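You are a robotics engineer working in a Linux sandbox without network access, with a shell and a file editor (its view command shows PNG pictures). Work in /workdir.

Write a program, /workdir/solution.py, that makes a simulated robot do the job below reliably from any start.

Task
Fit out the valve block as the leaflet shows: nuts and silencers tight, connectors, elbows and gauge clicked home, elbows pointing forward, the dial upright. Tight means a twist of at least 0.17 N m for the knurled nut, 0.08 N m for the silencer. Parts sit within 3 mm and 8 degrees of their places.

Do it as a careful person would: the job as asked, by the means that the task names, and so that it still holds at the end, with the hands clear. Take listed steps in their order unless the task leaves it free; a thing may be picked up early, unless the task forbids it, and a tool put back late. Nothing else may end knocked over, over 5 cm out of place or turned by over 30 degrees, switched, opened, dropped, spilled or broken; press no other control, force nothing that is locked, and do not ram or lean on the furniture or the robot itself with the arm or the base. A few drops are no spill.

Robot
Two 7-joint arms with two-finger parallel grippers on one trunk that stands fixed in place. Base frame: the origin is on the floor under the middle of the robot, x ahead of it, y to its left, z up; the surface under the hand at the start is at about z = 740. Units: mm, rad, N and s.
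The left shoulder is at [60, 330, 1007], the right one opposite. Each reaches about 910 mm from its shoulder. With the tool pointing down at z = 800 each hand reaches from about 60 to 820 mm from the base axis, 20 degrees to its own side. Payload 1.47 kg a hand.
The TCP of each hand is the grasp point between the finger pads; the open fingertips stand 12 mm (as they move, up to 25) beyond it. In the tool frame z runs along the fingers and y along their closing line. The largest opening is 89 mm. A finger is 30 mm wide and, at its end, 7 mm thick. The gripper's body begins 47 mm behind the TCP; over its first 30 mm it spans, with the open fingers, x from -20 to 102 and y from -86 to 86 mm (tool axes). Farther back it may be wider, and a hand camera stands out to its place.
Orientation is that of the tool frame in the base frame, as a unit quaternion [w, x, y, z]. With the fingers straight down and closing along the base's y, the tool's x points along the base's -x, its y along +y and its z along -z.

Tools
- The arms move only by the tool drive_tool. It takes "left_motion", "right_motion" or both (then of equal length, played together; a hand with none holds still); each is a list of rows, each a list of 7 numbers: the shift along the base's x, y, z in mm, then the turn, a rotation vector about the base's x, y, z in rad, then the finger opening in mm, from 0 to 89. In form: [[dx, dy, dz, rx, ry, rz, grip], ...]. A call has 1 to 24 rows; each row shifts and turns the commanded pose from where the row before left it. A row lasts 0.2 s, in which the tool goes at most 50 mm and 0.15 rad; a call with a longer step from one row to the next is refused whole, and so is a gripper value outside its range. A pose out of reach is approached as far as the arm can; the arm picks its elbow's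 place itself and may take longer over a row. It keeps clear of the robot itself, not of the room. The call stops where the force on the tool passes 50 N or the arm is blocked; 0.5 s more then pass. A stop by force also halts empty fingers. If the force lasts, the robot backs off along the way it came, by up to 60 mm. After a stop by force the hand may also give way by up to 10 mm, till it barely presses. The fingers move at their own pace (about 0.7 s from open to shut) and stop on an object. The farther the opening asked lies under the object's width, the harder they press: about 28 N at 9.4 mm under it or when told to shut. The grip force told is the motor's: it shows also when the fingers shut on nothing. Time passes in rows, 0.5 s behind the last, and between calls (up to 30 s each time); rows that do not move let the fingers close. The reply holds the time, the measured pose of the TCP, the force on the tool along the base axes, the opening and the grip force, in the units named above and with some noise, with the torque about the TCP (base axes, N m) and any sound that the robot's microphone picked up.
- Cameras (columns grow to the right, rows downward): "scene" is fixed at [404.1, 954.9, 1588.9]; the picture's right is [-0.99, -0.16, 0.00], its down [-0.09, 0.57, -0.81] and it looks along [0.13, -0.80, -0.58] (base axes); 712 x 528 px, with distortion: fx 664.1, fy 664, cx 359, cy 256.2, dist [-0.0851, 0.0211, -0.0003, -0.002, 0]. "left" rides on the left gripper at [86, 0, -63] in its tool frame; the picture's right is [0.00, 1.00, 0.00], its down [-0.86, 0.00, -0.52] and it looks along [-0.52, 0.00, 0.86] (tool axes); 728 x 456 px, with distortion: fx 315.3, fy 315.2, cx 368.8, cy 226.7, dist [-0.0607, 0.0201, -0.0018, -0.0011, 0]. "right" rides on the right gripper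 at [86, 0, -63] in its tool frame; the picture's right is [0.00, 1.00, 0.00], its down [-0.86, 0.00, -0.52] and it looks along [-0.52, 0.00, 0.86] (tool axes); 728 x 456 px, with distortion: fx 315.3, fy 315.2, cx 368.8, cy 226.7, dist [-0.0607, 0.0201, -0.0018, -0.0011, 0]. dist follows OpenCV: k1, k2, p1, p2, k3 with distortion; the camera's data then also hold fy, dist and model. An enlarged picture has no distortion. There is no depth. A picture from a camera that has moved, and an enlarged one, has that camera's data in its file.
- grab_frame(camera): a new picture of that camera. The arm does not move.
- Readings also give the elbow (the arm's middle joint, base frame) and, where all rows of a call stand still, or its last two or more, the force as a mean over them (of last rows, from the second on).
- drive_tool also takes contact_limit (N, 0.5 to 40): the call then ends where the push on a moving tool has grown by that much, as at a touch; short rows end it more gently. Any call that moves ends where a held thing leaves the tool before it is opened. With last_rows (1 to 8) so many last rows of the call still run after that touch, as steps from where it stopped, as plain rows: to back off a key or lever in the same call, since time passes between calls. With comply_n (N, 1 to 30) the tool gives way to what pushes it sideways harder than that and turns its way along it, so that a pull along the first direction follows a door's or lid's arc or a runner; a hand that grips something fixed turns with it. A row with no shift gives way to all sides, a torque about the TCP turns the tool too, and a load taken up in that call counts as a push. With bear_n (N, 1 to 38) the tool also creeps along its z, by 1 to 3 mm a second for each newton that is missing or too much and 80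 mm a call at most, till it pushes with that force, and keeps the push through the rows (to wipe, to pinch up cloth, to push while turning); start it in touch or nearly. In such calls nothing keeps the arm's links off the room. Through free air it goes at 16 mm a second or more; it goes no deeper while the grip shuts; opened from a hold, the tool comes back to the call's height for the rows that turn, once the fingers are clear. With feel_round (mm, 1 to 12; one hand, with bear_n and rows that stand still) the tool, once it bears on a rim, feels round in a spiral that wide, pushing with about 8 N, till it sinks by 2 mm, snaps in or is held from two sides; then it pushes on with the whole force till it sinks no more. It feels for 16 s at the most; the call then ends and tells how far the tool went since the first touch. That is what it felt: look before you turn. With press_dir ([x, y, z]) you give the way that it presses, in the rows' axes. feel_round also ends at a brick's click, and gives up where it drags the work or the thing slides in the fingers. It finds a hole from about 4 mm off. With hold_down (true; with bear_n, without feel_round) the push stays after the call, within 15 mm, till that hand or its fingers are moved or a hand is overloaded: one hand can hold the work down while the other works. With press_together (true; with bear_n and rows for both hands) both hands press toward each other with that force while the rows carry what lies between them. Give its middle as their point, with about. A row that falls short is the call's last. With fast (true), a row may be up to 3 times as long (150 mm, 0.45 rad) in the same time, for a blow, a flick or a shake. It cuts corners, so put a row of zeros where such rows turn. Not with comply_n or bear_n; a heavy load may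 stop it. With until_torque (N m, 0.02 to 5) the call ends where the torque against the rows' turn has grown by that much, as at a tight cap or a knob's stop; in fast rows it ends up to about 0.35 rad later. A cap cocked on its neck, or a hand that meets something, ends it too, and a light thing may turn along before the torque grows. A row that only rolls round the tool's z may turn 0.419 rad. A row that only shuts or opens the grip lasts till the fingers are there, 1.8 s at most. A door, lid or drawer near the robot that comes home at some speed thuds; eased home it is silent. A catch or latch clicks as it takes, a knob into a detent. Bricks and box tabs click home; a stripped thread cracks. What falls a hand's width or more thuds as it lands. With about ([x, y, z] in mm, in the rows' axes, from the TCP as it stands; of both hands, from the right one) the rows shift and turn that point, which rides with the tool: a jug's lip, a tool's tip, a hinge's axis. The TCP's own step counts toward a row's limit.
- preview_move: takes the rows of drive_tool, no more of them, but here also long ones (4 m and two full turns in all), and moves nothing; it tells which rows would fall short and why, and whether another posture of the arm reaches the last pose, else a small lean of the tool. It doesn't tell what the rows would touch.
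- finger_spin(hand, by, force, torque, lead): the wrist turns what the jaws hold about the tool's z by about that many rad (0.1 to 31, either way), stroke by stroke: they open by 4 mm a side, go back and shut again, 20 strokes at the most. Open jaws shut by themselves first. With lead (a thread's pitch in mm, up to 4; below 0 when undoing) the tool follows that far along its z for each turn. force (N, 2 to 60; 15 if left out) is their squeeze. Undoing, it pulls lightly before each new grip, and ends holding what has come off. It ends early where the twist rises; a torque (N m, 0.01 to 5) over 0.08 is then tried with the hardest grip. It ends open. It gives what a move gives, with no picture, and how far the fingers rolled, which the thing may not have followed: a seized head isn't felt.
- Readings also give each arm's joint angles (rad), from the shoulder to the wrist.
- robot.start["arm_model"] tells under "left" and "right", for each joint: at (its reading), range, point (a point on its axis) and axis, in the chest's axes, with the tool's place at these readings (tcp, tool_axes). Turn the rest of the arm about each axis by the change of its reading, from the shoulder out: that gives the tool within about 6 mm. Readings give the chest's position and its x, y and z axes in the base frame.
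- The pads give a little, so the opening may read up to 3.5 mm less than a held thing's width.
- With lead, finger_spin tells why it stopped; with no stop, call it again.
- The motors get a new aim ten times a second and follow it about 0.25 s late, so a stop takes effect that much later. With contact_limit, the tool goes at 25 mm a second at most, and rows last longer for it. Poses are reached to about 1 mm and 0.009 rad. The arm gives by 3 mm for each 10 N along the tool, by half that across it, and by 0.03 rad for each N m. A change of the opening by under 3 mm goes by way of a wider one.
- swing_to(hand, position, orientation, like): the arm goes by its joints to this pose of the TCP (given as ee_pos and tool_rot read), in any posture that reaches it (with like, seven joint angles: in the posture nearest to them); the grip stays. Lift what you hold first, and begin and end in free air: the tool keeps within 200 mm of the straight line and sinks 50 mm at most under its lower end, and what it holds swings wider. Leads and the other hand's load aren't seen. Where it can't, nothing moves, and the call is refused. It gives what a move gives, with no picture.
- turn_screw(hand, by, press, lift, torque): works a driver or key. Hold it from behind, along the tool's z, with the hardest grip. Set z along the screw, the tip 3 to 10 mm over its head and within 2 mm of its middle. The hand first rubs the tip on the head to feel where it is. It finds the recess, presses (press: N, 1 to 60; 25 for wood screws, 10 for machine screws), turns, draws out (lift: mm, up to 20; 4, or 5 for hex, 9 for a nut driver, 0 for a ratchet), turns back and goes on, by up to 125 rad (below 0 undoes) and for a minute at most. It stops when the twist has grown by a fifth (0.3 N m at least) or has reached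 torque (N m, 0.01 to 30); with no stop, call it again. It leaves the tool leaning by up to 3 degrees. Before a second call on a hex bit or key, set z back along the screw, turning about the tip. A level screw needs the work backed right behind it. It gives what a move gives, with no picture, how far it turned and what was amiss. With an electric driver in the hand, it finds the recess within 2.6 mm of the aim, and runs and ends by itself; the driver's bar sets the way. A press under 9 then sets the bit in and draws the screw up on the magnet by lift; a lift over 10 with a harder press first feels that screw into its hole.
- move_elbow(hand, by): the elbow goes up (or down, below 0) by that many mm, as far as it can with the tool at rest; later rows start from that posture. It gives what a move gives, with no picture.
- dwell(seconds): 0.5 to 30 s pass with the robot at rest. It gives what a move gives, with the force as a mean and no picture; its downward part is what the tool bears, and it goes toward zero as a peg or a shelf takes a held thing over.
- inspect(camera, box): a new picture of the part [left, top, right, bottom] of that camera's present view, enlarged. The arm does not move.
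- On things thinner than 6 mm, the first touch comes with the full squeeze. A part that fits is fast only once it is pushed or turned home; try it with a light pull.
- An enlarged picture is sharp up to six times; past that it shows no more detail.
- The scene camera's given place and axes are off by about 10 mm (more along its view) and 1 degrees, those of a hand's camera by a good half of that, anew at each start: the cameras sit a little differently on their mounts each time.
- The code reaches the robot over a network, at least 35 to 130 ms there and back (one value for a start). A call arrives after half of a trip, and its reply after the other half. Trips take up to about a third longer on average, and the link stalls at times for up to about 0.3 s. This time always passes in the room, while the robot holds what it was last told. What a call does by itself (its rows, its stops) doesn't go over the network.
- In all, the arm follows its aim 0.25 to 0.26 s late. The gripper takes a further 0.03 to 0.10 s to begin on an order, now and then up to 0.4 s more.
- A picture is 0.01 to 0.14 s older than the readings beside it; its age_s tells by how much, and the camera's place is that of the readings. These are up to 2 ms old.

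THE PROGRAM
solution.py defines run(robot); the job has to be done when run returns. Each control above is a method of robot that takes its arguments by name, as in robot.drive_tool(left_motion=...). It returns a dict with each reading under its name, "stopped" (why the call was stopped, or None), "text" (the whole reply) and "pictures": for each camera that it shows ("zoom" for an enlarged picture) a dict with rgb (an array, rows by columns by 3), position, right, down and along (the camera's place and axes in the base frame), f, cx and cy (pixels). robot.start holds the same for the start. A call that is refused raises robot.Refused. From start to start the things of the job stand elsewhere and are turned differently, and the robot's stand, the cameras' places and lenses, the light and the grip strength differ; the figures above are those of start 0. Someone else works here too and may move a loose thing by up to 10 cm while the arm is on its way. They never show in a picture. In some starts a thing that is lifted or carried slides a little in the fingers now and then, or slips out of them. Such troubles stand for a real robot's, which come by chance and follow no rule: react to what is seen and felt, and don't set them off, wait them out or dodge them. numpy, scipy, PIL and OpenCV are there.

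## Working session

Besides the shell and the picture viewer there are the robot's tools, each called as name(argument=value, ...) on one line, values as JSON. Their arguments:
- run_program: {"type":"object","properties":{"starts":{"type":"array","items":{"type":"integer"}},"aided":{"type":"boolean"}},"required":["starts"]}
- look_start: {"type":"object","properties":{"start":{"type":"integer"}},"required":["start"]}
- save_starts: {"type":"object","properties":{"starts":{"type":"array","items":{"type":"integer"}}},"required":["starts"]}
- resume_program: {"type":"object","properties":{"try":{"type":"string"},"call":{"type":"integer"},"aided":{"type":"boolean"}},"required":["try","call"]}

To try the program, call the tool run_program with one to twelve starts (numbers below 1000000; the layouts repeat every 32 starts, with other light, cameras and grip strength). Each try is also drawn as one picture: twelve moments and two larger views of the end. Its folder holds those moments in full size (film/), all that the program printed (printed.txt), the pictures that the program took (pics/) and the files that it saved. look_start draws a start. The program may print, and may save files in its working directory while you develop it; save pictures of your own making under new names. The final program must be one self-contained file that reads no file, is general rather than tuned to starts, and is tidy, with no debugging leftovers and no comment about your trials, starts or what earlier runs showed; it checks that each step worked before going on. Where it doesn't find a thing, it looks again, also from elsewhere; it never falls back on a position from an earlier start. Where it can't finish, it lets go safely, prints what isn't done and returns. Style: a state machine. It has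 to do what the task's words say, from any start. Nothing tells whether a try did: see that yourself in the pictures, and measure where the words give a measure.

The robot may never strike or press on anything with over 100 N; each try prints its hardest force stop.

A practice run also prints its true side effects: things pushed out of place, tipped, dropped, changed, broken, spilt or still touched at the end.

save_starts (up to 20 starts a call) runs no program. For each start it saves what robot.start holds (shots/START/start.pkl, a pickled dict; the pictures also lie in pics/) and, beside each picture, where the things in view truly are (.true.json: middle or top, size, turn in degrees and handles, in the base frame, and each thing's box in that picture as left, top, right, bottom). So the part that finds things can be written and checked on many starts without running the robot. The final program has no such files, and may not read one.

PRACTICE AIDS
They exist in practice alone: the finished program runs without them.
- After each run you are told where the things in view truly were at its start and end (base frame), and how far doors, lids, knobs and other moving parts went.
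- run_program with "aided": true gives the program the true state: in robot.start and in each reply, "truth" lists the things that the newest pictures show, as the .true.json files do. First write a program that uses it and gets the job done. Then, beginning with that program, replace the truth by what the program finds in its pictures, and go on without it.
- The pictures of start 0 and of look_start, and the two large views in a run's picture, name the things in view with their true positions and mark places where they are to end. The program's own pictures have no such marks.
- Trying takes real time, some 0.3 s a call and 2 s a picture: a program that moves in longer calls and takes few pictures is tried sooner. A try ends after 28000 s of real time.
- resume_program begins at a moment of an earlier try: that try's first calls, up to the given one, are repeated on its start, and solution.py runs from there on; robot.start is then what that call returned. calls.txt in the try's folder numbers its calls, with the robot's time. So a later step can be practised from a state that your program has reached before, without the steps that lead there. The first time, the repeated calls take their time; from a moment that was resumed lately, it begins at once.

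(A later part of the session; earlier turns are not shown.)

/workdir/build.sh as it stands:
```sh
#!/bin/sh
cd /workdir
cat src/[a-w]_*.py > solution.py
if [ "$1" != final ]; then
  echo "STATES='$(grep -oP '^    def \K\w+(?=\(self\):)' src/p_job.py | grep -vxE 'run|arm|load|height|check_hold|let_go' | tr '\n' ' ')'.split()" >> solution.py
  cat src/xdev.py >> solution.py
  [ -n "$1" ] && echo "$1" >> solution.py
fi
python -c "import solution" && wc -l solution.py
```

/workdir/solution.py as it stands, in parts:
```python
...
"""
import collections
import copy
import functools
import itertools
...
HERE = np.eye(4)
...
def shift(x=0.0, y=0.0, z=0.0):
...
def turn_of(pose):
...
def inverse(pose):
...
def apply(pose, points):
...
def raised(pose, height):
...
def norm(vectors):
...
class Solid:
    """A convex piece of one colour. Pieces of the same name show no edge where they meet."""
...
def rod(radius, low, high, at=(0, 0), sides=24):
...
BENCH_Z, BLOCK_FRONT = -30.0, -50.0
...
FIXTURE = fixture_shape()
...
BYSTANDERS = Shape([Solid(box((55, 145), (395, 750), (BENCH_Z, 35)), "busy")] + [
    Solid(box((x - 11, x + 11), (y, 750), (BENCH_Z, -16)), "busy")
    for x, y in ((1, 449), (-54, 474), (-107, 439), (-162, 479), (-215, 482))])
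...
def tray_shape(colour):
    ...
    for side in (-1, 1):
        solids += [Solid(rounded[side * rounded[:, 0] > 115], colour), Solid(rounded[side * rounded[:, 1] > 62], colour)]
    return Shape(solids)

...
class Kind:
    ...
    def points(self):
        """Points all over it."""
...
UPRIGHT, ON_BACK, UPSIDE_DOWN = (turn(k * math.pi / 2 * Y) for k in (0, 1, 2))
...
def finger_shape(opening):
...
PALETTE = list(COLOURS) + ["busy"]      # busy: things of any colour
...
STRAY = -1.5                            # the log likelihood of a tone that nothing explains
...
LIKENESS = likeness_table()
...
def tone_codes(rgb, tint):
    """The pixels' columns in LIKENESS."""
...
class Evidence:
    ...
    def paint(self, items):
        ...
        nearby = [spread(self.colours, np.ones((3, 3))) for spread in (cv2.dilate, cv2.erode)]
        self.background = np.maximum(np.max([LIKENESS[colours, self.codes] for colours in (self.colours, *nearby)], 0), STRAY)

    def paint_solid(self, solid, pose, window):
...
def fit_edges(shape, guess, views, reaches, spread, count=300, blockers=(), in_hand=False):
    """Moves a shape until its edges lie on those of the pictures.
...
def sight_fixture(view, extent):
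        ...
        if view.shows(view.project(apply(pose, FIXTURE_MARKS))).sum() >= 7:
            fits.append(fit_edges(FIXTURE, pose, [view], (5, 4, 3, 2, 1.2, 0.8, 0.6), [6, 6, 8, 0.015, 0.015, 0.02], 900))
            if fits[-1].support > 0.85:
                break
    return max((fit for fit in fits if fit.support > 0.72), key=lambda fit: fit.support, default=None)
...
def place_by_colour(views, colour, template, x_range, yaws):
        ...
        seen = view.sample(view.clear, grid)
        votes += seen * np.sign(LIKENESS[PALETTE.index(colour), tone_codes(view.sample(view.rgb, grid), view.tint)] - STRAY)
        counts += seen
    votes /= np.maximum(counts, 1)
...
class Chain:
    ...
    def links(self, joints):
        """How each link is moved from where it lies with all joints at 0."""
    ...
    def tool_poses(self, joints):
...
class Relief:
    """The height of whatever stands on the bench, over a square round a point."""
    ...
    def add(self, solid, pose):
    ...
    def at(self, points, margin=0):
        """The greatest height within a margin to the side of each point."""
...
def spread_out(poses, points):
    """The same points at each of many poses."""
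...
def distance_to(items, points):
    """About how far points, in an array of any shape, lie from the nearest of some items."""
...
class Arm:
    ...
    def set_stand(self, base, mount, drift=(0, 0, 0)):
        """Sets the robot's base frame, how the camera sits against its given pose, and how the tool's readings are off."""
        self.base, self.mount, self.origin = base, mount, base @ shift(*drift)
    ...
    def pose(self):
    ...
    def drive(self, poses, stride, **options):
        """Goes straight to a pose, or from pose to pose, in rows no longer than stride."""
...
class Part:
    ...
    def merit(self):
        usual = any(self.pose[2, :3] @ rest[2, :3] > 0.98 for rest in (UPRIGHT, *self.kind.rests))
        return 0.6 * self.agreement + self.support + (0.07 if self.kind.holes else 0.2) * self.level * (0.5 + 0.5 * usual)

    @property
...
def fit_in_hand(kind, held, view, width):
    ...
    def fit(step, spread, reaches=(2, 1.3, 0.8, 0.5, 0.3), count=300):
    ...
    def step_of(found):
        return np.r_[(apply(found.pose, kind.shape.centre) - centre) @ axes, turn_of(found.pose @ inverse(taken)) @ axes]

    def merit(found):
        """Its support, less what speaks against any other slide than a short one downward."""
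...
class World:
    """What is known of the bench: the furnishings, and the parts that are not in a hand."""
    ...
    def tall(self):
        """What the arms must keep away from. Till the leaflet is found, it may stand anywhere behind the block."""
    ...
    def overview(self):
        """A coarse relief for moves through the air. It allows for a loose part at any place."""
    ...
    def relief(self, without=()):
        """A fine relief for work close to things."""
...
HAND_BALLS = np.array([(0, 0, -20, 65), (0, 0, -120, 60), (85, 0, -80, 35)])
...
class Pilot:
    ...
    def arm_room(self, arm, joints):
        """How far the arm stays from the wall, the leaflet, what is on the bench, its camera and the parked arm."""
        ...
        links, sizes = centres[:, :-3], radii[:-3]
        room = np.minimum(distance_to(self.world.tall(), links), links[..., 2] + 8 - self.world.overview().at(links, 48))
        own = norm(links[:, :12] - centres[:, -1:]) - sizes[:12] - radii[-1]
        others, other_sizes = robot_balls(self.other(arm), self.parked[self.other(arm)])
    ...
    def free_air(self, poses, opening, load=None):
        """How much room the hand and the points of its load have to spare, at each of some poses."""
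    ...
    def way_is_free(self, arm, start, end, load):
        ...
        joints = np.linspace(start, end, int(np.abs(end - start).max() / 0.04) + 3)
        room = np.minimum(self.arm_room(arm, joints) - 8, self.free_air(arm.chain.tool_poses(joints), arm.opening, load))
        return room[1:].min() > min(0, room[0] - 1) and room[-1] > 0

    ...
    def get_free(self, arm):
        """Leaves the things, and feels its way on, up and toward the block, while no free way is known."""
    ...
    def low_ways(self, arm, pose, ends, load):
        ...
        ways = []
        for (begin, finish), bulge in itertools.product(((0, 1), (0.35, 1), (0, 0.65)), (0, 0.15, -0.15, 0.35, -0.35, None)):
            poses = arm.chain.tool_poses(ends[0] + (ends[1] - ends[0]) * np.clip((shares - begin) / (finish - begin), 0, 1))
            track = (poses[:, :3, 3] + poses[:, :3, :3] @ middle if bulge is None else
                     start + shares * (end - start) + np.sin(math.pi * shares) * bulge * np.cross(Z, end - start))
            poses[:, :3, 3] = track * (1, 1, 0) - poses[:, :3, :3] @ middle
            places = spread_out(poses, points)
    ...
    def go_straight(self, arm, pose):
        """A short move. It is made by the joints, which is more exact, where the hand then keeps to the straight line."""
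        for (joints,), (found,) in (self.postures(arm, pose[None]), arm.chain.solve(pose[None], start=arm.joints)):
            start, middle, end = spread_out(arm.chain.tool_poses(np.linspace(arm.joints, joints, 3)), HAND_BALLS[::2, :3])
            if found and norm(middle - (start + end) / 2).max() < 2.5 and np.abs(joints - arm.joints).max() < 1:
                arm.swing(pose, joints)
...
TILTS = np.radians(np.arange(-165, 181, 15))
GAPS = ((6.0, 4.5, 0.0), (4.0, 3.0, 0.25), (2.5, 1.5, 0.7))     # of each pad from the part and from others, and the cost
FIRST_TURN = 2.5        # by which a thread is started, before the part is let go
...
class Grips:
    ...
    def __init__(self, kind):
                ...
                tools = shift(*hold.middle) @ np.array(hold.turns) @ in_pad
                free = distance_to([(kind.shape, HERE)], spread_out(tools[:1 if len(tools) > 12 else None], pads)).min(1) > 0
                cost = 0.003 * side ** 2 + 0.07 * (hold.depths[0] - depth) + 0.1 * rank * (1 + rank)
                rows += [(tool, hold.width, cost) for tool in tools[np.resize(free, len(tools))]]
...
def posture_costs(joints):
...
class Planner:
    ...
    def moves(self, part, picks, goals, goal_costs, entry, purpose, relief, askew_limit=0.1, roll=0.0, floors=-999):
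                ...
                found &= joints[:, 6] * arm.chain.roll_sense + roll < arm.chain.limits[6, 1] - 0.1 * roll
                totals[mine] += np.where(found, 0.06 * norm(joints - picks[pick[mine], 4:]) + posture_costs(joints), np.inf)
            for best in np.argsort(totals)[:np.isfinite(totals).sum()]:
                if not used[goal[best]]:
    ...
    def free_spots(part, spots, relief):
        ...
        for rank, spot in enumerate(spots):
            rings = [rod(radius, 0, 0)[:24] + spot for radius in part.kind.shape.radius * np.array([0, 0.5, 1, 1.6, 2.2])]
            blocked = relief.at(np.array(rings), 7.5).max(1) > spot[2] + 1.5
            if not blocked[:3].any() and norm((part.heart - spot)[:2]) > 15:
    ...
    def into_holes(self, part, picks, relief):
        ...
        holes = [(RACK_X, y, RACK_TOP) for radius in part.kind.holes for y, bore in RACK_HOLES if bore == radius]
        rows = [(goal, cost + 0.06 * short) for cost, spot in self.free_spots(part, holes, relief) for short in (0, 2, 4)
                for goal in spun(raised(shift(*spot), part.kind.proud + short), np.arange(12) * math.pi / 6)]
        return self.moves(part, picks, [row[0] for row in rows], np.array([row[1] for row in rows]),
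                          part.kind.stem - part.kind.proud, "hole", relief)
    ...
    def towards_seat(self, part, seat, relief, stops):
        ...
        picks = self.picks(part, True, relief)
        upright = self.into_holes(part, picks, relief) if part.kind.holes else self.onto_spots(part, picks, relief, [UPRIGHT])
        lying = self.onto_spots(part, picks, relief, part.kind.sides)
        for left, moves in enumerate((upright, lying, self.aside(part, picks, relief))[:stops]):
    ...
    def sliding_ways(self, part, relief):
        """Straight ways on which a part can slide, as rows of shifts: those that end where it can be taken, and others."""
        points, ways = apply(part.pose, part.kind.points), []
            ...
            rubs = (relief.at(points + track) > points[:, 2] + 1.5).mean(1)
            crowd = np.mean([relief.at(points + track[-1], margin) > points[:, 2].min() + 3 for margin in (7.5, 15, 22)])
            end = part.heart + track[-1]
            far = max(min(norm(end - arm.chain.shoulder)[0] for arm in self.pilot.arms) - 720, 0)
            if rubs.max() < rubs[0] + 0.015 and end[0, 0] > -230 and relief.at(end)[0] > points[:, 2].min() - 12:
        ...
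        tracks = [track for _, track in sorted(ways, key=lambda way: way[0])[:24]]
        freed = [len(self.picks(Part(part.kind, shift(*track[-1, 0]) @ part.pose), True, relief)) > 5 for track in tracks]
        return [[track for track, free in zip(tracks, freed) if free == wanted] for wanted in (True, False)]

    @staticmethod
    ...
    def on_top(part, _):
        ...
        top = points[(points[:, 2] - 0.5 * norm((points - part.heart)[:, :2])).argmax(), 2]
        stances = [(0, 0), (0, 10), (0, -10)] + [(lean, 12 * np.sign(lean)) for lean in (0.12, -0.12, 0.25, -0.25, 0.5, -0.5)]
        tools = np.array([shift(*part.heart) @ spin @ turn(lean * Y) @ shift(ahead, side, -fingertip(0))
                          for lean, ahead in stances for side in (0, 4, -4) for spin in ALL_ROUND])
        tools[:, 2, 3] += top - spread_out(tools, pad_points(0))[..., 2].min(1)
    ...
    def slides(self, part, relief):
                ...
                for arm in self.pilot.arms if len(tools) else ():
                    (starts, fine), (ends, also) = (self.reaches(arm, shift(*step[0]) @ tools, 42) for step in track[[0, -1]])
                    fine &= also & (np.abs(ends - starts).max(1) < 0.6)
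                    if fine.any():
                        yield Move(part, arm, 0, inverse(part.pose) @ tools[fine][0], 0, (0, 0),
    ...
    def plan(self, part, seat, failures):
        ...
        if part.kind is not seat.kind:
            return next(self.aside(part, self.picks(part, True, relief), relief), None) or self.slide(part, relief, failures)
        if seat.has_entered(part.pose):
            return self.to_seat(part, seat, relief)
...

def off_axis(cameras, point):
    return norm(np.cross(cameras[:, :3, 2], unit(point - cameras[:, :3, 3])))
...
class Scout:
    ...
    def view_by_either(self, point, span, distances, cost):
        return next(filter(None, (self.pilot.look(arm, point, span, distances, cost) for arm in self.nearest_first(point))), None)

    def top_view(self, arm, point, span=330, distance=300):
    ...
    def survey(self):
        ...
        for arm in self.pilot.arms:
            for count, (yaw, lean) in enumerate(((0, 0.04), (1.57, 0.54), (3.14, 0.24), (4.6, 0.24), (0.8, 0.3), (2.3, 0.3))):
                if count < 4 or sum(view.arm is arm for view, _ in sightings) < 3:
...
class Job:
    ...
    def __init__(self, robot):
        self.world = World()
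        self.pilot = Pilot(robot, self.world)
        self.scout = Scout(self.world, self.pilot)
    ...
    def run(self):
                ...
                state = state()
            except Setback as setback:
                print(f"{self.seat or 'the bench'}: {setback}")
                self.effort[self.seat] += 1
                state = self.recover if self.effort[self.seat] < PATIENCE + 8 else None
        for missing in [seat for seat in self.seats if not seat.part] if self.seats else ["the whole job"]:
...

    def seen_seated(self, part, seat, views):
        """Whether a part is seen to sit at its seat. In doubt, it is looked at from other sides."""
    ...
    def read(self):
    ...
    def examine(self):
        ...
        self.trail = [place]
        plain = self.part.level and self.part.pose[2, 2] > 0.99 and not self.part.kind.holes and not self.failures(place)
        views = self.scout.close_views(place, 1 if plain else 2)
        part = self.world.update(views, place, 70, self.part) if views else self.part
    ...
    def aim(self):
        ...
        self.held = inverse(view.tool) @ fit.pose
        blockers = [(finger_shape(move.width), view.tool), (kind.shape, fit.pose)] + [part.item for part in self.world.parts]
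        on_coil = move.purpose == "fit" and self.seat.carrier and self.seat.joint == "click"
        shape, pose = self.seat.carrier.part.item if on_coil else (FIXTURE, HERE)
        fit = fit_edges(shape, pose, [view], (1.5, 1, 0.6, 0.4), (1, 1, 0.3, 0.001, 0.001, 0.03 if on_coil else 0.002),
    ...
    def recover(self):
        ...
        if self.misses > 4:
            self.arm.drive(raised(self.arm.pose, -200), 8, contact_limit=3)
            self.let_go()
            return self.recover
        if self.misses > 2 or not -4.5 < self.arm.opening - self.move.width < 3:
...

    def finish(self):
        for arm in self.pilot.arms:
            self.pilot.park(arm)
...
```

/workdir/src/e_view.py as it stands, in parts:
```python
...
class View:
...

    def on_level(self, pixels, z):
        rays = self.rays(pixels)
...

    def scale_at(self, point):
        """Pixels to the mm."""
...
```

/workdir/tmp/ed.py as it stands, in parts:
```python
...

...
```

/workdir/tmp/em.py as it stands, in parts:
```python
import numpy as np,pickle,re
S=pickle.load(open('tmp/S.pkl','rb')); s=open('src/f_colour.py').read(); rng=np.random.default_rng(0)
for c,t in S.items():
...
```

```bash
cd /workdir && cat src/l_world.py src/c_zkinds.py src/xdev.py
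```

```text
# --------------------------------------------------------------------------- what stands where

class World:
    """What is known of the bench: the furnishings, and the parts that are not in a hand."""

    def __init__(self):
        self.leaflet, self.trays, self.ground, self.bare = None, {}, None, None
        self.parts = []
        self.doubts = {}            # for each kind, where the latest views showed its colours unexplained
        self.overview_key, self.overview_relief = None, None

    def tall(self):
        """What the arms must keep away from. Till the leaflet is found, it may stand anywhere behind the block."""
        leaflets = [self.leaflet] if self.leaflet is not None else [shift(110, y, BENCH_Z) for y in (-120, 300)]
        return [(ROOM, HERE)] + [(LEAFLET, pose) for pose in leaflets]

    def furnishings(self):
        trays = [(TRAYS[colour], pose) for colour, pose in self.trays.items()]
        return [(BENCH, HERE), (FIXTURE, HERE), (BYSTANDERS, HERE)] + self.tall() + trays

    def items(self, without=()):
        return self.furnishings() + [part.item for part in self.parts if part not in without]

    def loose(self, kind=None):
        return [part for part in self.parts if part.seat is None and kind in (None, part.kind)]

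    def lacks(self, kind):
        return sum(part.kind is kind for part in self.parts) < kind.count

    def overview(self):
        """A coarse relief for moves through the air. It allows for a loose part at any place."""
        fitted = [part.item for part in self.parts if part.seat]
        if self.overview_key != len(fitted):
            self.overview_key = len(fitted)
            self.overview_relief = Relief([(FIXTURE, HERE), (BYSTANDERS, HERE)] + fitted, (0, 0), 640, 6.0, BENCH_Z + 56)
        return self.overview_relief

    def lay_out(self, views):
        """Finds the leaflet and the trays."""
        leaflet = find_leaflet(views)
        self.leaflet = self.leaflet if leaflet is None else leaflet
        for colour in TRAYS:
            pose = find_tray(views, colour)
            if pose is not None:
                self.trays[colour] = pose
        self.ground = Relief([(FIXTURE, HERE)] + [(TRAYS[colour], pose) for colour, pose in self.trays.items()],
                             (0, 60), 500, 2.0)
        self.bare = Relief(self.furnishings()[1:], (0, 50), 600, 1.5)

    def relief(self, without=()):
        """A fine relief for work close to things."""
        return self.bare.plus(part.item for part in self.parts if part not in without)

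    def headroom(self, tool, opening, load=None):
        """How far the tool must rise for the pads and their load to be clear over all that is near them."""
        points = pad_points(round(opening))
        points = apply(tool, points if load is None else np.vstack([points, load]))
        relief = Relief(self.items(), tool[:3, 3], 90, 1.5)
        tops = relief.at(points, 9)
        return max((tops - points[:, 2])[tops < 100].max(initial=-9) + 7, 0)

    def overhang(self, points):
        """How far points before the block must go forward to be out from under the fitted parts."""
        roofs = Relief([part.item for part in self.parts if part.seat], (BLOCK_FRONT, 0), 160, 1.0)
        return next((step for step in range(10) if (roofs.at(points - step * X, 2) < points[:, 2] + 5).all()), 0)

    def update(self, views, centre, radius, target=None):
        """Brings the loose parts round a point up to date. A target is measured anew, and given back if still there."""
        fixed = self.items(without=self.loose())
        evidence = [Evidence(view, fixed) for view in views]
        scores = {part: agreement(part.kind, part.pose, best_views(evidence, part.heart, 3))
                  for part in self.loose() if part is not target and norm(part.heart - centre) < radius + 80}
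        self.parts = [part for part in self.parts if part is not target and (scores.get(part) or 1) > 0.05]
        confirmed = [part for part in self.loose() if scores.get(part)]
        self.paint(evidence, [part for part in self.loose() if part in scores])
        if target:
            near = best_views(evidence, target.heart, 3)
            again = near and find_at(target.kind, target.heart, near, self.ground, self.items(), target)
            target = again if again and again.likely else None
            if target:
                self.parts.append(target)
                confirmed.append(target)
                self.paint(evidence, [target])
        spots = self.spots(centre, radius)
        for kind in KINDS.values():
            self.add_finds(kind, evidence, spots, confirmed)
        return target

    def spots(self, centre, radius):
        """A grid of points on the ground round a point."""
        xs, ys = (np.arange(max(middle - radius, low), min(middle + radius, high), 3.0)
                  for middle, low, high in zip(centre, (-272, -402), (340, 560)))
        spots = level_grid(xs, ys, 0)
        spots[..., 2] = self.ground.at(spots)
        return spots

    def add_finds(self, kind, evidence, spots, confirmed):
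        """Adds the parts that the views newly show. One too many means that a part out of sight was moved here."""
        room = kind.count - sum(part.kind is kind and bool(part.seat or part in confirmed) for part in self.parts)
        if room <= 0:
            return
        finds, self.doubts[kind] = find_all(kind, evidence, spots, self.ground, self.items(), room + 2)
        finds = finds[:room]
        for find in finds:
            if not self.lacks(kind):
                if find.support < 0.75:
                    continue
                unseen = [part for part in self.loose(kind) if part not in confirmed and part not in finds]
                self.parts.remove(min(unseen, key=lambda part: norm(part.heart - find.heart)))
            self.parts.append(find)
        self.paint(evidence, [find for find in finds if find in self.parts])

    @staticmethod
    def paint(evidence, parts):
        for seen in evidence if parts else ():
            seen.paint([part.item for part in parts])


@dataclass
class Hold:
    """A way to take a part between the pads."""
    middle: tuple       # the point midway between the pads
    width: float
    turns: list         # of the tool, before it is tilted about its closing line
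    depths: tuple       # how far the fingertips may reach past the middle, the best first


class Kind:
    """A kind of part: its shape, how many there are, and how it can lie still."""

    SIDES = sphere_points(200).astype(np.float32)

    def __init__(self, name, shape, count, colours, rests, sides, period, holds, holes=()):
        self.name, self.shape, self.count = name, shape, count
        self.colours = colours          # those by which it is noticed
        self.rests = rests              # turns with which it commonly stands or lies on a level face
        self.sides = sides              # turns that lay it down
        self.period = period            # the turn about z after which it looks the same, 0 if round
        self.holds = holds              # see Hold
        self.holes = holes              # radii of the rack's holes that take its stem; without any, it has a flat foot
        self.stem = -shape.corners[:, 2].min()
        self.proud = max(self.stem - HOLE_DEPTH, 0)     # how much of the stem then stays out of the hole

    def looks(self):
        """From each of SIDES: points spread over what shows of the part, their colours, and its area."""
        shape, steps = self.shape, np.linspace(-1, 1, 29) * self.shape.radius
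        screen = level_grid(steps, steps, 0).reshape(-1, 3)
        palette = np.array([PALETTE.index(solid.colour) for solid in shape.solids])
        points, colours, areas = [], [], []
        for side in self.SIDES:
            eye, through = shape.centre + 250 * side, shape.centre + apply(align(Z, side), screen)
            solids, depths = shape.cast(eye, through)
            hits = np.flatnonzero(solids >= 0)
            areas.append(len(hits) * (steps[1] - steps[0]) ** 2)
            hits = hits[np.linspace(0, len(hits) - 1, 56).round().astype(int)]
            points.append(eye + (through[hits] - eye) * depths[hits, None])
            colours.append(palette[solids[hits]])
        return np.float32(points), np.array(colours), np.float32(areas)

    def heart(self):
        """The middle of what shows the colours by which the part is noticed."""
        points, colours, _ = self.looks
        return points[np.isin(colours, [PALETTE.index(colour) for colour in self.colours])].mean(0)

    def points(self):
        """Points all over it."""
        return skin([solid.corners for solid in self.shape.solids], 7)

    def tips(self):
        """The corners that the part can rest on."""
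        return np.float32(self.shape.corners[np.unique((self.SIDES @ self.shape.corners.T).argmax(1))])


UPRIGHT, ON_BACK, UPSIDE_DOWN = (turn(k * math.pi / 2 * Y) for k in (0, 1, 2))
ON_SIDES = [turn(k * math.pi / 2 * X) for k in (1, -1)]
ALL_ROUND = [turn(k * math.pi / 12 * Z) @ DOWN for k in range(24)]
ALONG_X, ALONG_Y, ALONG_Z = ALL_ROUND[6::12], ALL_ROUND[::12], [side @ DOWN for side in ON_SIDES]
ON_RIM = [ON_BACK @ turn(k * math.pi / 12 * Z) for k in range(24)]
ON_FLANKS = ON_SIDES + [ON_BACK]
ELBOW_HOLDS = [Hold((-2, 0, 12.5), 14, ALONG_Y, (8, 5, 1)), Hold((-6.3, 0, 17), 26.6, ALONG_X, (4.5, 2.5, 1)),
               Hold((0, 0, 4.65), 34.7, ALONG_Z, (5, 3)), Hold((0, 0, -8), 6, ALL_ROUND[::2], (4.5, 2.5)),
               Hold((-13.5, 0, 14.6), 12.5, [turn(k * math.pi / 6 * X) @ DOWN for k in range(12)], (4.5, 2.5))]
KINDS = {kind.name: kind for kind in (
    Kind("coil", COIL, 4, ["black"], [UPRIGHT], ON_FLANKS, 2 * math.pi,
         [Hold((-3, 0, 22), 30, ALONG_Y, (10, 4)), Hold((0, 0, 27), 30, ALONG_X, (5.5, 1)),
          Hold((0, 0, 17), 34, ALONG_Z, (8, 2)), Hold((-13.5, 0, 7), 57, ALONG_X, (4, 1))]),
    Kind("gauge", GAUGE, 1, ["black", "white"], [UPRIGHT], ON_RIM, 2 * math.pi,
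         [Hold((0, 0, 7.5), 40, ALL_ROUND, (5.5, 3.5))], (4.7, 5.3)),
    Kind("nut", NUT, 4, ["brass"], [UPRIGHT], ON_RIM, 0, [Hold((0, 0, 8), 24.5, ALL_ROUND, (5, 3, 1))]),
    *(Kind(colour + " elbow", elbow_shape(colour), 2, [colour], ON_SIDES + [UPSIDE_DOWN], ON_FLANKS, 2 * math.pi,
           ELBOW_HOLDS, (3.7,)) for colour in ("red", "blue")),
    Kind("silencer", SILENCER, 2, ["white"], [UPRIGHT], ON_RIM, 0,
         [Hold((0, 0, 23), 18, ALL_ROUND, (9, 5)), Hold((0, 0, 14.4), 42.8, ALONG_Z, (7, 4))], (5.3,)),
    Kind("connector", CONNECTOR, 4, ["grey"], [UPRIGHT], ON_RIM[::6], math.pi / 2,
         [Hold((0, 0, 13), 22, ALONG_X + ALONG_Y, (9, 5, 1)), Hold((0, 0, 25.5), 12, ALL_ROUND[::2], (2.5,))]))}


@dataclass(eq=False)
class Seat:
    """A place on the block for a part."""
    kind: Kind
    pose: np.ndarray
    entry: float                # how far over its seat the part first touches
    joint: str                  # "slide", "click" or "screw"
    torque: float = 0.0         # what a screwed part is tightened to, with a margin
    carrier: object = None      # the seat of the part that it sits on
    part: object = None         # what is fitted there
    fast: bool = False          # the part last brought there was heard to click home

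    @property
    def place(self):
        """The pose, as the part below has come to sit."""
        return self.carrier.part.pose @ inverse(self.carrier.pose) @ self.pose if self.carrier else self.pose

    def has_entered(self, pose):
        """Whether a part at a pose stands on the seat's axis, and lower than where it first touches."""
        local = inverse(self.place) @ pose
        return norm(local[:2, 3]) < 3.5 and -5 < local[2, 3] < self.entry and local[2, 2] > 0.98

    def __str__(self):
        return f"the {self.kind.name} at y = {self.pose[1, 3]:.0f}"


def leaflet_steps(elbow_colours):
    """The seats, in the order of the leaflet's steps."""
    coils = [Seat(KINDS["coil"], shift(STEM_X, y), 45, "slide") for y in STATIONS]
    return ([Seat(KINDS["silencer"], shift(*at), 7, "screw", 0.13) for at in SILENCER_PORTS]
            + coils
            + [Seat(KINDS["nut"], coil.pose @ shift(z=34), 11, "screw", 0.25, coil) for coil in coils]
            + [Seat(KINDS["connector"], coil.pose @ shift(-30, 0, 12), 6.8, "click", carrier=coil) for coil in coils]
            + [Seat(KINDS[colour + " elbow"], shift(PORT_X, y, PORT_HEIGHT), 12.7, "click")
               for y, colour in zip(STATIONS, elbow_colours)]
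            + [Seat(KINDS["gauge"], shift(*GAUGE_PORT, 10), 12.3, "click")])




# ---- dev tail
import pickle,time,traceback,os
np.set_printoptions(suppress=True,precision=2,linewidth=200)
_log=open('log.txt','w'); _print=print; _J=[]; _S=['']; _N=[0,0]; _EV=[]; _T0=time.time(); _LIMIT=5400; _MAXC=2200
def log(*a): _log.write(' '.join(('%.2f'%x if isinstance(x,(float,np.floating)) else str(x)) for x in a)+'\n'); _log.flush()
_SB=[0]; _MAXSB=22
def print(*a): _SB[0]+=1; log('!!',*a)
class Spy:
    def __init__(s,r): s.r=r; s.start=r.start; s.Refused=r.Refused
    def __getattr__(s,name):
        def f(**kw):
            _N[0]+=1
            if _N[0]>_MAXC or _SB[0]>_MAXSB or time.time()-_T0>_LIMIT: raise RuntimeError('dev limit')
            try: r=getattr(s.r,name)(**kw)
            except s.r.Refused as e: log('   REFUSED',name,e,np.round(kw.get('like',0),2)); raise
            _N[1]=r.get('t',_N[1])
            if name=='inspect': return r
            h=kw.get('hand') or ('left' if 'left_motion' in kw else 'right'); j=_J[0]; a=j.pilot.arms[h=='left']
            w,x,y,z=r[h+'_tool_rot']; T=a.origin@frame(Rotation.from_quat([x,y,z,w]).as_matrix(),r[h+'_ee_pos'])
            L=[l for l in r['text'].split('\n') if l and not l.startswith(('left_','right_','chest','t:','right joints','left joints','stopped'))]
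            opts={k:v for k,v in kw.items() if k in('contact_limit','bear_n','feel_round','by','until_torque','torque')}
            rel='' if j.held is None or j.goal is None else 'rel %s'%((T@j.held)[:3,3]-j.goal[:3,3])
            log('   ',_N[0],name[:5],h[0],opts or '','t%.0f'%r['t'],T[:3,3].round(1),rel,'F',np.array(r[h+'_contact_force']),'Tz',r[h+'_ft_torque'][2],'w',r[h+'_width'],'q',np.round(r[h+'_joint angles'],1),'room %.0f'%j.pilot.arm_room(a,np.array([r[h+'_joint angles']]))[0],'STOP '+re.sub(r'stopped in | \(.* hand\)|the force on the tool changed.*','',r['stopped']) if r['stopped'] else '','| '+' / '.join(L) if L else '')
            return r
        return f
def _wrap(name):
    f=getattr(Job,name)
    def g(s):
        log('#',name,s.seat,'call',_N[0],'cpu %.0f'%time.process_time())
        _S[0]=name; r=f(s)
        if name=='read':
            log('parts',[(p.kind.name,p.heart.round().tolist(),round(float(p.merit),2)) for p in s.world.parts]); log('colours',[q.kind.name for q in s.seats[14:18]])
        if name=='examine' and r==s.approach:
            m=s.move; l=[np.degrees(math.acos(np.clip(-(P@m.tool)[2,2],-1,1))) for P in (s.part.pose,m.goal)]
            log('  part',s.part.heart,'tilt %.0f'%np.degrees(math.acos(min(1,s.part.pose[2,2]))),s.part.level,s.part.agreement,s.part.support,'move',m.arm.hand,m.purpose,m.width,m.gaps,'lean',np.round(l),'tool',m.tool[:3,3],'goal',m.goal[:3,3])
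        if name in('read','choose','finish','recover'):
            pickle.dump(dict(ev=_EV,start={k:v for k,v in s.pilot.arms[0].robot.start.items() if k!='pictures'},base=s.pilot.arms[0].base,drifts=[(inverse(a.base)@a.origin)[:3,3] for a in s.pilot.arms],mounts=[a.mount for a in s.pilot.arms],tints=[a.tint for a in s.pilot.arms],leaflet=s.world.leaflet,trays=s.world.trays),open('ev.pkl','wb'))
        return r
    setattr(Job,name,g)
for _n in STATES: _wrap(_n)
_pic=Arm.picture
def _picture(s,t,span):
    v=_pic(s,t,span); v.call=_N[0]; j=_J[0]
    _EV.append(dict(what='view',call=v.call,hand=s.hand,told=v.told,reading=v.reading,f=v.focal,c=v.middle,opening=v.opening,parts=[(p.kind.name,p.pose,p.level,bool(p.seat)) for p in j.world.parts],seat=str(j.seat)))
    log('    pic',v.call,s.hand[0],'eye',v.eye.round(),'at',np.round(t)); return v
Arm.picture=_picture
_fit=fit_edges
def fit_edges(shape,guess,views,reaches,spread,count=300,blockers=(),in_hand=False):
    f=_fit(shape,guess,views,reaches,spread,count,blockers,in_hand); j=_J[0]
    if j.seats and count!=120 and hasattr(views[0],'call') and (f.support>0.6 or _S[0] not in('examine','search','recover')):
        name=next((k.name for k in KINDS.values() if k.shape is shape),'fixture'); R=views[0].tool[:3,:3] if in_hand else np.eye(3)
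        at=apply(inverse(guess),j.goal[:3,3]) if shape is FIXTURE and j.goal is not None else shape.centre
        _EV.append(dict(what='fit',calls=[v.call for v in views],name=name,guess=guess,pose=f.pose,support=f.support,in_hand=in_hand,width=j.move and j.move.width))
        log('    fit',name,'hand' if in_hand else len(views),f.support,f.in_sight,(apply(f.pose,at)-apply(guess,at))@R,np.degrees(turn_of(f.pose@inverse(guess))@R))
    return f
def run(robot):
    j=Job.__new__(Job); _J.append(j); j.__init__(Spy(robot))
    try: j.run()
    except Exception: log(traceback.format_exc()); _print(traceback.format_exc()[-600:])
    _print('t %.0f cpu %.0f calls %d'%(_N[1],time.process_time(),_N[0]),'effort',{str(k)[4:].replace(' at y = ',''):v for k,v in j.effort.items() if v>2},'left',[str(q)[4:] for q in j.seats if not q.part])
```

```bash
cd /workdir && cp -r src tmp/src_bak_0900 && cat > tmp/e1.py <<'EOF'
exec(open('/workdir/tmp/ed.py').read())
cut('src/e_view.py','    def on_level(','    def scale_at(','')
rep('a_head','import collections\n','import collections\nimport contextlib\n')
rep('p_job','''        self.world = World()
        self.pilot''','''        self.mishaps = (Setback, robot.Refused)
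        self.world = World()
        self.pilot''')
rep('p_job','except Setback as setback:','except self.mishaps as setback:')
rep('p_job','PATIENCE + 8 else None','PATIENCE + 8 else self.give_up')
rep('p_job','''    def seen_seated(''','''    def leave_here(self):
        """Lets go of the part once it touches what is under it."""
        self.arm.drive(raised(self.arm.pose, -200), 8, contact_limit=3)
        self.let_go()

    def seen_seated(''')
rep('p_job','''            self.arm.drive(raised(self.arm.pose, -200), 8, contact_limit=3)
            self.let_go()
            return self.recover''','''            self.leave_here()
            return self.recover''')
rep('p_job','''    def finish(self):
''','''    def give_up(self):
        with contextlib.suppress(*self.mishaps):
            if self.held is not None:
                self.leave_here()
            for arm in self.pilot.arms:
                self.pilot.get_free(arm)

    def finish(self):
''')
rep('p_job','''        plain = self.part.level and self.part.pose[2, 2] > 0.99 and not self.part.kind.holes and not self.failures(place)
        views = self.scout.close_views(place, 1 if plain else 2)''','''        plain = self.part.level and self.part.pose[2, 2] > 0.99 and not self.part.kind.holes
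        views = self.scout.close_views(place, 1 if plain and not self.failures(place) else 2)''')
rep('p_job','''        blockers = [(finger_shape(move.width), view.tool), (kind.shape, fit.pose)] + [part.item for part in self.world.parts]
''','''        blockers = [(finger_shape(move.width), view.tool), (kind.shape, fit.pose)]
        blockers += [part.item for part in self.world.parts]
''')
rep('c_models','''        solids += [Solid(rounded[side * rounded[:, 0] > 115], colour), Solid(rounded[side * rounded[:, 1] > 62], colour)]
''','''        solids += [Solid(rounded[side * rounded[:, axis] > edge], colour) for axis, edge in enumerate((115, 62))]
''')
rep('f_colour','''        self.background = np.maximum(np.max([LIKENESS[colours, self.codes] for colours in (self.colours, *nearby)], 0), STRAY)
''','''        likes = [LIKENESS[colours, self.codes] for colours in (self.colours, *nearby)]
        self.background = np.maximum(np.max(likes, 0), STRAY)
''')
rep('g_edges','''            fits.append(fit_edges(FIXTURE, pose, [view], (5, 4, 3, 2, 1.2, 0.8, 0.6), [6, 6, 8, 0.015, 0.015, 0.02], 900))
''','''            fits.append(fit_edges(FIXTURE, pose, [view], (5, 4, 3, 2, 1.2, 0.8, 0.6),
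                                  [6, 6, 8, 0.015, 0.015, 0.02], 900))
''')
rep('h_layout','''        votes += seen * np.sign(LIKENESS[PALETTE.index(colour), tone_codes(view.sample(view.rgb, grid), view.tint)] - STRAY)
''','''        codes = tone_codes(view.sample(view.rgb, grid), view.tint)
        votes += seen * np.sign(LIKENESS[PALETTE.index(colour), codes] - STRAY)
''')
rep('k_arm','''"""Sets the robot's base frame, how the camera sits against its given pose, and how the tool's readings are off."""''','''"""Sets the robot's base frame, and how the camera's given pose and the tool's readings are off."""''')
rep('l_find','''        return 0.6 * self.agreement + self.support + (0.07 if self.kind.holes else 0.2) * self.level * (0.5 + 0.5 * usual)
''','''        steady = (0.07 if self.kind.holes else 0.2) * self.level * (0.5 + 0.5 * usual)
        return 0.6 * self.agreement + self.support + steady
''')
rep('l_find','''        return np.r_[(apply(found.pose, kind.shape.centre) - centre) @ axes, turn_of(found.pose @ inverse(taken)) @ axes]
''','''        return np.r_[(apply(found.pose, kind.shape.centre) - centre) @ axes,
                     turn_of(found.pose @ inverse(taken)) @ axes]
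''')
rep('l_world','''            self.overview_relief = Relief([(FIXTURE, HERE), (BYSTANDERS, HERE)] + fitted, (0, 0), 640, 6.0, BENCH_Z + 56)
''','''            items = [(FIXTURE, HERE), (BYSTANDERS, HERE)] + fitted
            self.overview_relief = Relief(items, (0, 0), 640, 6.0, BENCH_Z + 56)
''')
rep('m_pilot','''        room = np.minimum(distance_to(self.world.tall(), links), links[..., 2] + 8 - self.world.overview().at(links, 48))
''','''        over = links[..., 2] + 8 - self.world.overview().at(links, 48)
        room = np.minimum(distance_to(self.world.tall(), links), over)
''')
rep('m_pilot','''        room = np.minimum(self.arm_room(arm, joints) - 8, self.free_air(arm.chain.tool_poses(joints), arm.opening, load))
''','''        poses = arm.chain.tool_poses(joints)
        room = np.minimum(self.arm_room(arm, joints) - 8, self.free_air(poses, arm.opening, load))
''')
rep('m_pilot','''        for (begin, finish), bulge in itertools.product(((0, 1), (0.35, 1), (0, 0.65)), (0, 0.15, -0.15, 0.35, -0.35, None)):
            poses = arm.chain.tool_poses(ends[0] + (ends[1] - ends[0]) * np.clip((shares - begin) / (finish - begin), 0, 1))
''','''        for (begin, finish), bulge in itertools.product(((0, 1), (0.35, 1), (0, 0.65)),
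                                                        (0, 0.15, -0.15, 0.35, -0.35, None)):
            turned = np.clip((shares - begin) / (finish - begin), 0, 1)
            poses = arm.chain.tool_poses(ends[0] + (ends[1] - ends[0]) * turned)
''')
rep('m_pilot','''"""A short move. It is made by the joints, which is more exact, where the hand then keeps to the straight line."""''','''"""A short move. It is made by the joints, which is more exact, where the hand then keeps to its line."""''')
rep('m_pilot','''            start, middle, end = spread_out(arm.chain.tool_poses(np.linspace(arm.joints, joints, 3)), HAND_BALLS[::2, :3])
''','''            tools = arm.chain.tool_poses(np.linspace(arm.joints, joints, 3))
            start, middle, end = spread_out(tools, HAND_BALLS[::2, :3])
''')
rep('n_plan','''GAPS = ((6.0, 4.5, 0.0), (4.0, 3.0, 0.25), (2.5, 1.5, 0.7))     # of each pad from the part and from others, and the cost''','''GAPS = ((6.0, 4.5, 0.0), (4.0, 3.0, 0.25), (2.5, 1.5, 0.7))     # of a pad from the part and from others, and the cost''')
rep('n_plan','''                free = distance_to([(kind.shape, HERE)], spread_out(tools[:1 if len(tools) > 12 else None], pads)).min(1) > 0
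''','''                tried = tools[:1] if len(tools) > 12 else tools
                free = distance_to([(kind.shape, HERE)], spread_out(tried, pads)).min(1) > 0
''')
rep('n_plan','''                totals[mine] += np.where(found, 0.06 * norm(joints - picks[pick[mine], 4:]) + posture_costs(joints), np.inf)
''','''                effort = 0.06 * norm(joints - picks[pick[mine], 4:]) + posture_costs(joints)
                totals[mine] += np.where(found, effort, np.inf)
''')
rep('n_plan','''            rings = [rod(radius, 0, 0)[:24] + spot for radius in part.kind.shape.radius * np.array([0, 0.5, 1, 1.6, 2.2])]
''','''            rings = [rod(share * part.kind.shape.radius, 0, 0)[:24] + spot for share in (0, 0.5, 1, 1.6, 2.2)]
''')
rep('n_plan','''        rows = [(goal, cost + 0.06 * short) for cost, spot in self.free_spots(part, holes, relief) for short in (0, 2, 4)
                for goal in spun''','''        rows = [(goal, cost + 0.06 * short)
                for cost, spot in self.free_spots(part, holes, relief) for short in (0, 2, 4)
                for goal in spun''')
rep('n_plan','''        upright = self.into_holes(part, picks, relief) if part.kind.holes else self.onto_spots(part, picks, relief, [UPRIGHT])
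''','''        upright = (self.into_holes(part, picks, relief) if part.kind.holes else
                   self.onto_spots(part, picks, relief, [UPRIGHT]))
''')
rep('n_plan','''"""Straight ways on which a part can slide, as rows of shifts: those that end where it can be taken, and others."""''','''"""Straight ways for a part to slide, as rows of shifts: those that end where it can be taken, and others."""''')
rep('n_plan','''            crowd = np.mean([relief.at(points + track[-1], margin) > points[:, 2].min() + 3 for margin in (7.5, 15, 22)])
''','''            crowd = np.mean([relief.at(points + track[-1], margin) > points[:, 2].min() + 3
                             for margin in (7.5, 15, 22)])
''')
rep('n_plan','''        freed = [len(self.picks(Part(part.kind, shift(*track[-1, 0]) @ part.pose), True, relief)) > 5 for track in tracks]
''','''        freed = [len(self.picks(Part(part.kind, shift(*track[-1, 0]) @ part.pose), True, relief)) > 5
                 for track in tracks]
''')
rep('n_plan','''        stances = [(0, 0), (0, 10), (0, -10)] + [(lean, 12 * np.sign(lean)) for lean in (0.12, -0.12, 0.25, -0.25, 0.5, -0.5)]
''','''        stances = [(0, 0), (0, 10), (0, -10)]
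        stances += [(lean, 12 * np.sign(lean)) for lean in (0.12, -0.12, 0.25, -0.25, 0.5, -0.5)]
''')
rep('n_plan','''                    (starts, fine), (ends, also) = (self.reaches(arm, shift(*step[0]) @ tools, 42) for step in track[[0, -1]])
''','''                    (starts, fine), (ends, also) = (self.reaches(arm, shift(*step[0]) @ tools, 42)
                                                    for step in track[[0, -1]])
''')
rep('n_plan','''            return next(self.aside(part, self.picks(part, True, relief), relief), None) or self.slide(part, relief, failures)
''','''            move = next(self.aside(part, self.picks(part, True, relief), relief), None)
            return move or self.slide(part, relief, failures)
''')
rep('o_scout','''        return next(filter(None, (self.pilot.look(arm, point, span, distances, cost) for arm in self.nearest_first(point))), None)
''','''        views = (self.pilot.look(arm, point, span, distances, cost) for arm in self.nearest_first(point))
        return next(filter(None, views), None)
''')
rep('o_scout','''enumerate(((0, 0.04), (1.57, 0.54), (3.14, 0.24), (4.6, 0.24), (0.8, 0.3), (2.3, 0.3))):''','''enumerate(SLANTS):''')
rep('o_scout','''def off_axis(''','''SLANTS = ((0, 0.04), (1.57, 0.54), (3.14, 0.24), (4.6, 0.24), (0.8, 0.3), (2.3, 0.3))     # the tool's turn and lean


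def off_axis(''')
EOF
python3 tmp/e1.py && sed -i 's/run|arm|load|height|check_hold|let_go/run|arm|load|height|check_hold|let_go|leave_here/' build.sh && awk 'length>120 {print FILENAME": "FNR": "length}' src/[a-w]_*.py; ./build.sh final; python3 -m pyflakes solution.py 2>&1 | head; cat tmp/pall.sh tmp/all.sh
```

```text
2661 solution.py
python3.13: No module named pyflakes
(python3 tmp/plan.py 0 2 3 4 5 > tmp/o1 2>&1 & python3 tmp/plan.py 6 7 8 9 10 11 > tmp/o2 2>&1; wait); cat tmp/o1 tmp/o2
(python3 tmp/det.py 0 2 3 4 5 > tmp/o1 2>&1 & python3 tmp/det.py 6 7 8 9 10 11 > tmp/o2 2>&1; wait); cat tmp/o1 tmp/o2
```

```bash
cd /workdir && cat > tmp/undef.py <<'EOF'
import symtable,builtins,sys
src=open('/workdir/solution.py').read()
top=symtable.symtable(src,'s','exec')
defined={s.get_name() for s in top.get_symbols() if s.is_assigned() or s.is_imported() or s.is_namespace()}
used=set()
def walk(t):
    for s in t.get_symbols():
        if s.is_referenced() and (s.is_global() or t is top):
            used.add(s.get_name())
            if s.get_name() not in defined and not hasattr(builtins,s.get_name()): print('undefined',s.get_name(),t.get_name())
    for c in t.get_children(): walk(c)
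walk(top); print('unused',defined-used)
EOF
python3 tmp/undef.py
```

```text
unused {'run', 'tray_shape', '_'}
```

run_program(starts=[33,35,40,41])

```text
start 33: the program ran to its end; ended at 1792 s after 739 calls; force stops 0; side effects: none; picture: runs/030_start33/film.png
truly, at the start (base frame, mm): solenoid coil middle [317.0, 65.0, 757.0], turned 149.0 degrees; solenoid coil middle [469.0, 280.0, 757.0], turned 180.0 degrees; solenoid coil middle [447.0, -39.0, 757.0], turned -13.0 degrees; solenoid coil middle [406.0, 154.0, 761.0], turned -98.0 degrees; knurled nut middle [456.0, -141.0, 746.0], turned -123.0 degrees; coil connector middle [530.0, -381.0, 758.0], turned 164.0 degrees; blue elbow middle [346.0, -380.0, 747.0], turned -141.0 degrees; knurled nut middle [570.0, -446.0, 750.0], turned 78.0 degrees; coil connector middle [660.0, -510.0, 754.0], turned -26.0 degrees; red elbow middle [298.0, -303.0, 747.0], turned 125.0 degrees; knurled nut middle [650.0, -77.0, 746.0], turned -177.0 degrees; coil connector middle [426.0, -273.0, 754.0], turned 4.0 degrees; blue elbow middle [619.0, -22.0, 747.0], turned -49.0 degrees; knurled nut middle [440.0, -214.0, 746.0], turned 171.0 degrees; coil connector middle [639.0, -347.0, 754.0], turned -16.0 degrees; red elbow middle [522.0, -298.0, 765.0], turned 161.0 degrees
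truly, at the end (base frame, mm): solenoid coil middle [535.0, -167.0, 787.0], turned -90.0 degrees; solenoid coil middle [535.0, -59.0, 787.0], turned -89.0 degrees; solenoid coil middle [535.0, -221.0, 787.0], turned -90.0 degrees; solenoid coil middle [535.0, -113.0, 787.0], turned -90.0 degrees; knurled nut middle [548.0, -113.0, 810.0], turned -122.0 degrees; coil connector middle [519.0, -167.0, 797.0], turned -180.0 degrees; blue elbow middle [478.0, -167.0, 778.0], turned -90.0 degrees; knurled nut middle [548.0, -221.0, 810.0], turned 86.0 degrees; coil connector middle [519.0, -221.0, 797.0], turned 0.0 degrees; red elbow middle [478.0, -113.0, 778.0], turned -90.0 degrees; knurled nut middle [548.0, -59.0, 810.0], turned 176.0 degrees; coil connector middle [518.0, -59.0, 797.0], turned 1.0 degrees; blue elbow middle [478.0, -59.0, 778.0], turned -89.0 degrees; knurled nut middle [548.0, -167.0, 810.0], turned 160.0 degrees; coil connector middle [518.0, -113.0, 797.0], turned 0.0 degrees; red elbow middle [478.0, -221.0, 778.0], turned -90.0 degrees
the silencer at y = 130: the part is not where it was

start 35: the program ran to its end; ended at 2015 s after 819 calls; force stops 0; side effects: none; picture: runs/030_start35/film.png
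truly, at the start (base frame, mm): solenoid coil middle [596.0, -15.0, 757.0], turned 157.0 degrees; solenoid coil middle [720.0, 177.0, 761.0], turned -99.0 degrees; solenoid coil middle [735.0, -16.0, 757.0], turned -1.0 degrees; solenoid coil middle [631.0, 247.0, 761.0], turned -117.0 degrees; knurled nut middle [473.0, -292.0, 746.0], turned -172.0 degrees; coil connector middle [738.0, -197.0, 754.0], turned -171.0 degrees; blue elbow middle [555.0, -331.0, 751.0], turned -109.0 degrees; knurled nut middle [658.0, -387.0, 750.0], turned 130.0 degrees; coil connector middle [434.0, -427.0, 754.0], turned 124.0 degrees; red elbow middle [587.0, -137.0, 747.0], turned 112.0 degrees; knurled nut middle [802.0, -387.0, 746.0], turned 91.0 degrees; coil connector middle [582.0, -365.0, 758.0], turned 3.0 degrees; blue elbow middle [525.0, -377.0, 752.0], turned -168.0 degrees; knurled nut middle [435.0, -139.0, 746.0], turned 16.0 degrees; coil connector middle [797.0, -189.0, 754.0], turned -99.0 degrees; red elbow middle [524.0, -175.0, 764.0], turned 139.0 degrees
truly, at the end (base frame, mm): solenoid coil middle [684.0, -171.0, 787.0], turned -90.0 degrees; solenoid coil middle [685.0, -63.0, 787.0], turned -90.0 degrees; solenoid coil middle [684.0, -117.0, 787.0], turned -91.0 degrees; solenoid coil middle [684.0, -9.0, 787.0], turned -90.0 degrees; knurled nut middle [698.0, -63.0, 810.0], turned -169.0 degrees; coil connector middle [669.0, -63.0, 797.0], turned 0.0 degrees; blue elbow middle [628.0, -9.0, 778.0], turned -90.0 degrees; knurled nut middle [698.0, -171.0, 810.0], turned 130.0 degrees; coil connector middle [667.0, -171.0, 797.0], turned -180.0 degrees; red elbow middle [628.0, -63.0, 778.0], turned -91.0 degrees; knurled nut middle [698.0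, -117.0, 810.0], turned 100.0 degrees; coil connector middle [667.0, -117.0, 797.0], turned -91.0 degrees; blue elbow middle [628.0, -117.0, 779.0], turned -90.0 degrees; knurled nut middle [698.0, -9.0, 810.0], turned -39.0 degrees; coil connector middle [668.0, -9.0, 797.0], turned -91.0 degrees; red elbow middle [628.0, -171.0, 778.0], turned -90.0 degrees

start 40: the program ran to its end; ended at 1825 s after 772 calls; force stops 0; side effects: none; picture: runs/030_start40/film.png
truly, at the start (base frame, mm): solenoid coil middle [540.0, -245.0, 757.0], turned 172.0 degrees; solenoid coil middle [491.0, 47.0, 761.0], turned 178.0 degrees; solenoid coil middle [544.0, 194.0, 757.0], turned 87.0 degrees; solenoid coil middle [705.0, -70.0, 757.0], turned 121.0 degrees; knurled nut middle [700.0, -284.0, 746.0], turned -58.0 degrees; coil connector middle [394.0, -480.0, 754.0], turned 63.0 degrees; blue elbow middle [396.0, -3.0, 747.0], turned 75.0 degrees; knurled nut middle [386.0, -368.0, 746.0], turned -124.0 degrees; coil connector middle [701.0, -334.0, 754.0], turned 114.0 degrees; red elbow middle [397.0, -85.0, 747.0], turned -166.0 degrees; knurled nut middle [622.0, -498.0, 750.0], turned -114.0 degrees; coil connector middle [537.0, -344.0, 754.0], turned 48.0 degrees; blue elbow middle [403.0, -294.0, 747.0], turned 178.0 degrees; knurled nut middle [548.0, -105.0, 746.0], turned 121.0 degrees; coil connector middle [491.0, -554.0, 754.0], turned -131.0 degrees; red elbow middle [578.0, 9.0, 752.0], turned -150.0 degrees
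truly, at the end (base frame, mm): solenoid coil middle [635.0, -270.0, 787.0], turned -90.0 degrees; solenoid coil middle [635.0, -162.0, 787.0], turned -90.0 degrees; solenoid coil middle [635.0, -109.0, 787.0], turned -90.0 degrees; solenoid coil middle [634.0, -217.0, 787.0], turned -90.0 degrees; knurled nut middle [648.0, -163.0, 810.0], turned -73.0 degrees; coil connector middle [619.0, -162.0, 797.0], turned 90.0 degrees; blue elbow middle [578.0, -109.0, 778.0], turned -91.0 degrees; knurled nut middle [648.0, -217.0, 810.0], turned -125.0 degrees; coil connector middle [618.0, -271.0, 797.0], turned -179.0 degrees; red elbow middle [578.0, -271.0, 778.0], turned -90.0 degrees; knurled nut middle [648.0, -271.0, 810.0], turned -112.0 degrees; coil connector middle [619.0, -109.0, 797.0], turned 90.0 degrees; blue elbow middle [578.0, -217.0, 778.0], turned -90.0 degrees; knurled nut middle [648.0, -109.0, 810.0], turned 113.0 degrees; coil connector middle [618.0, -217.0, 797.0], turned -90.0 degrees; red elbow middle [578.0, -163.0, 778.0], turned -90.0 degrees
the connector at y = -27: the right arm was stopped in row 16 (right hand): the held thing left the tool; the commanded pose is now the measured one
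the red elbow at y = 27: the left arm was stopped in row 12 (left hand): the held thing left the tool; the commanded pose is now the measured one

start 41: the program ran to its end; ended at 1946 s after 810 calls; force stops 0; side effects: none; picture: runs/030_start41/film.png
truly, at the start (base frame, mm): solenoid coil middle [338.0, -98.0, 757.0], turned -2.0 degrees; solenoid coil middle [341.0, 48.0, 757.0], turned -171.0 degrees; solenoid coil middle [568.0, 104.0, 761.0], turned -127.0 degrees; solenoid coil middle [712.0, 209.0, 757.0], turned 69.0 degrees; knurled nut middle [485.0, -293.0, 746.0], turned 35.0 degrees; coil connector middle [591.0, -434.0, 758.0], turned 127.0 degrees; blue elbow middle [501.0, 150.0, 753.0], turned 92.0 degrees; knurled nut middle [340.0, -397.0, 746.0], turned 169.0 degrees; coil connector middle [720.0, -448.0, 754.0], turned 138.0 degrees; red elbow middle [384.0, -355.0, 757.0], turned -2.0 degrees; knurled nut middle [639.0, -125.0, 746.0], turned -141.0 degrees; coil connector middle [465.0, -501.0, 754.0], turned 123.0 degrees; blue elbow middle [381.0, 138.0, 747.0], turned -75.0 degrees; knurled nut middle [420.0, -425.0, 750.0], turned -54.0 degrees; coil connector middle [528.0, -376.0, 758.0], turned -31.0 degrees; red elbow middle [483.0, -152.0, 747.0], turned -96.0 degrees
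truly, at the end (base frame, mm): solenoid coil middle [585.0, -221.0, 787.0], turned -90.0 degrees; solenoid coil middle [585.0, -167.0, 787.0], turned -90.0 degrees; solenoid coil middle [584.0, -113.0, 787.0], turned -90.0 degrees; solenoid coil middle [584.0, -59.0, 787.0], turned -90.0 degrees; knurled nut middle [598.0, -113.0, 810.0], turned 47.0 degrees; coil connector middle [567.0, -113.0, 797.0], turned -180.0 degrees; blue elbow middle [528.0, -59.0, 778.0], turned -90.0 degrees; knurled nut middle [598.0, -167.0, 810.0], turned 176.0 degrees; coil connector middle [569.0, -167.0, 797.0], turned 180.0 degrees; red elbow middle [528.0, -221.0, 778.0], turned -90.0 degrees; knurled nut middle [598.0, -59.0, 810.0], turned -165.0 degrees; coil connector middle [569.0, -221.0, 797.0], turned 90.0 degrees; blue elbow middle [528.0, -167.0, 778.0], turned -91.0 degrees; knurled nut middle [598.0, -221.0, 810.0], turned -51.0 degrees; coil connector middle [567.0, -59.0, 797.0], turned 0.0 degrees; red elbow middle [528.0, -113.0, 778.0], turned -91.0 degrees
the coil at y = -27: the right arm was stopped in row 8 (right hand): the held thing left the tool; the commanded pose is now the measured one
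the coil at y = -27: the part does not lie as it did
the coil at y = -27: the part is not where it was
```

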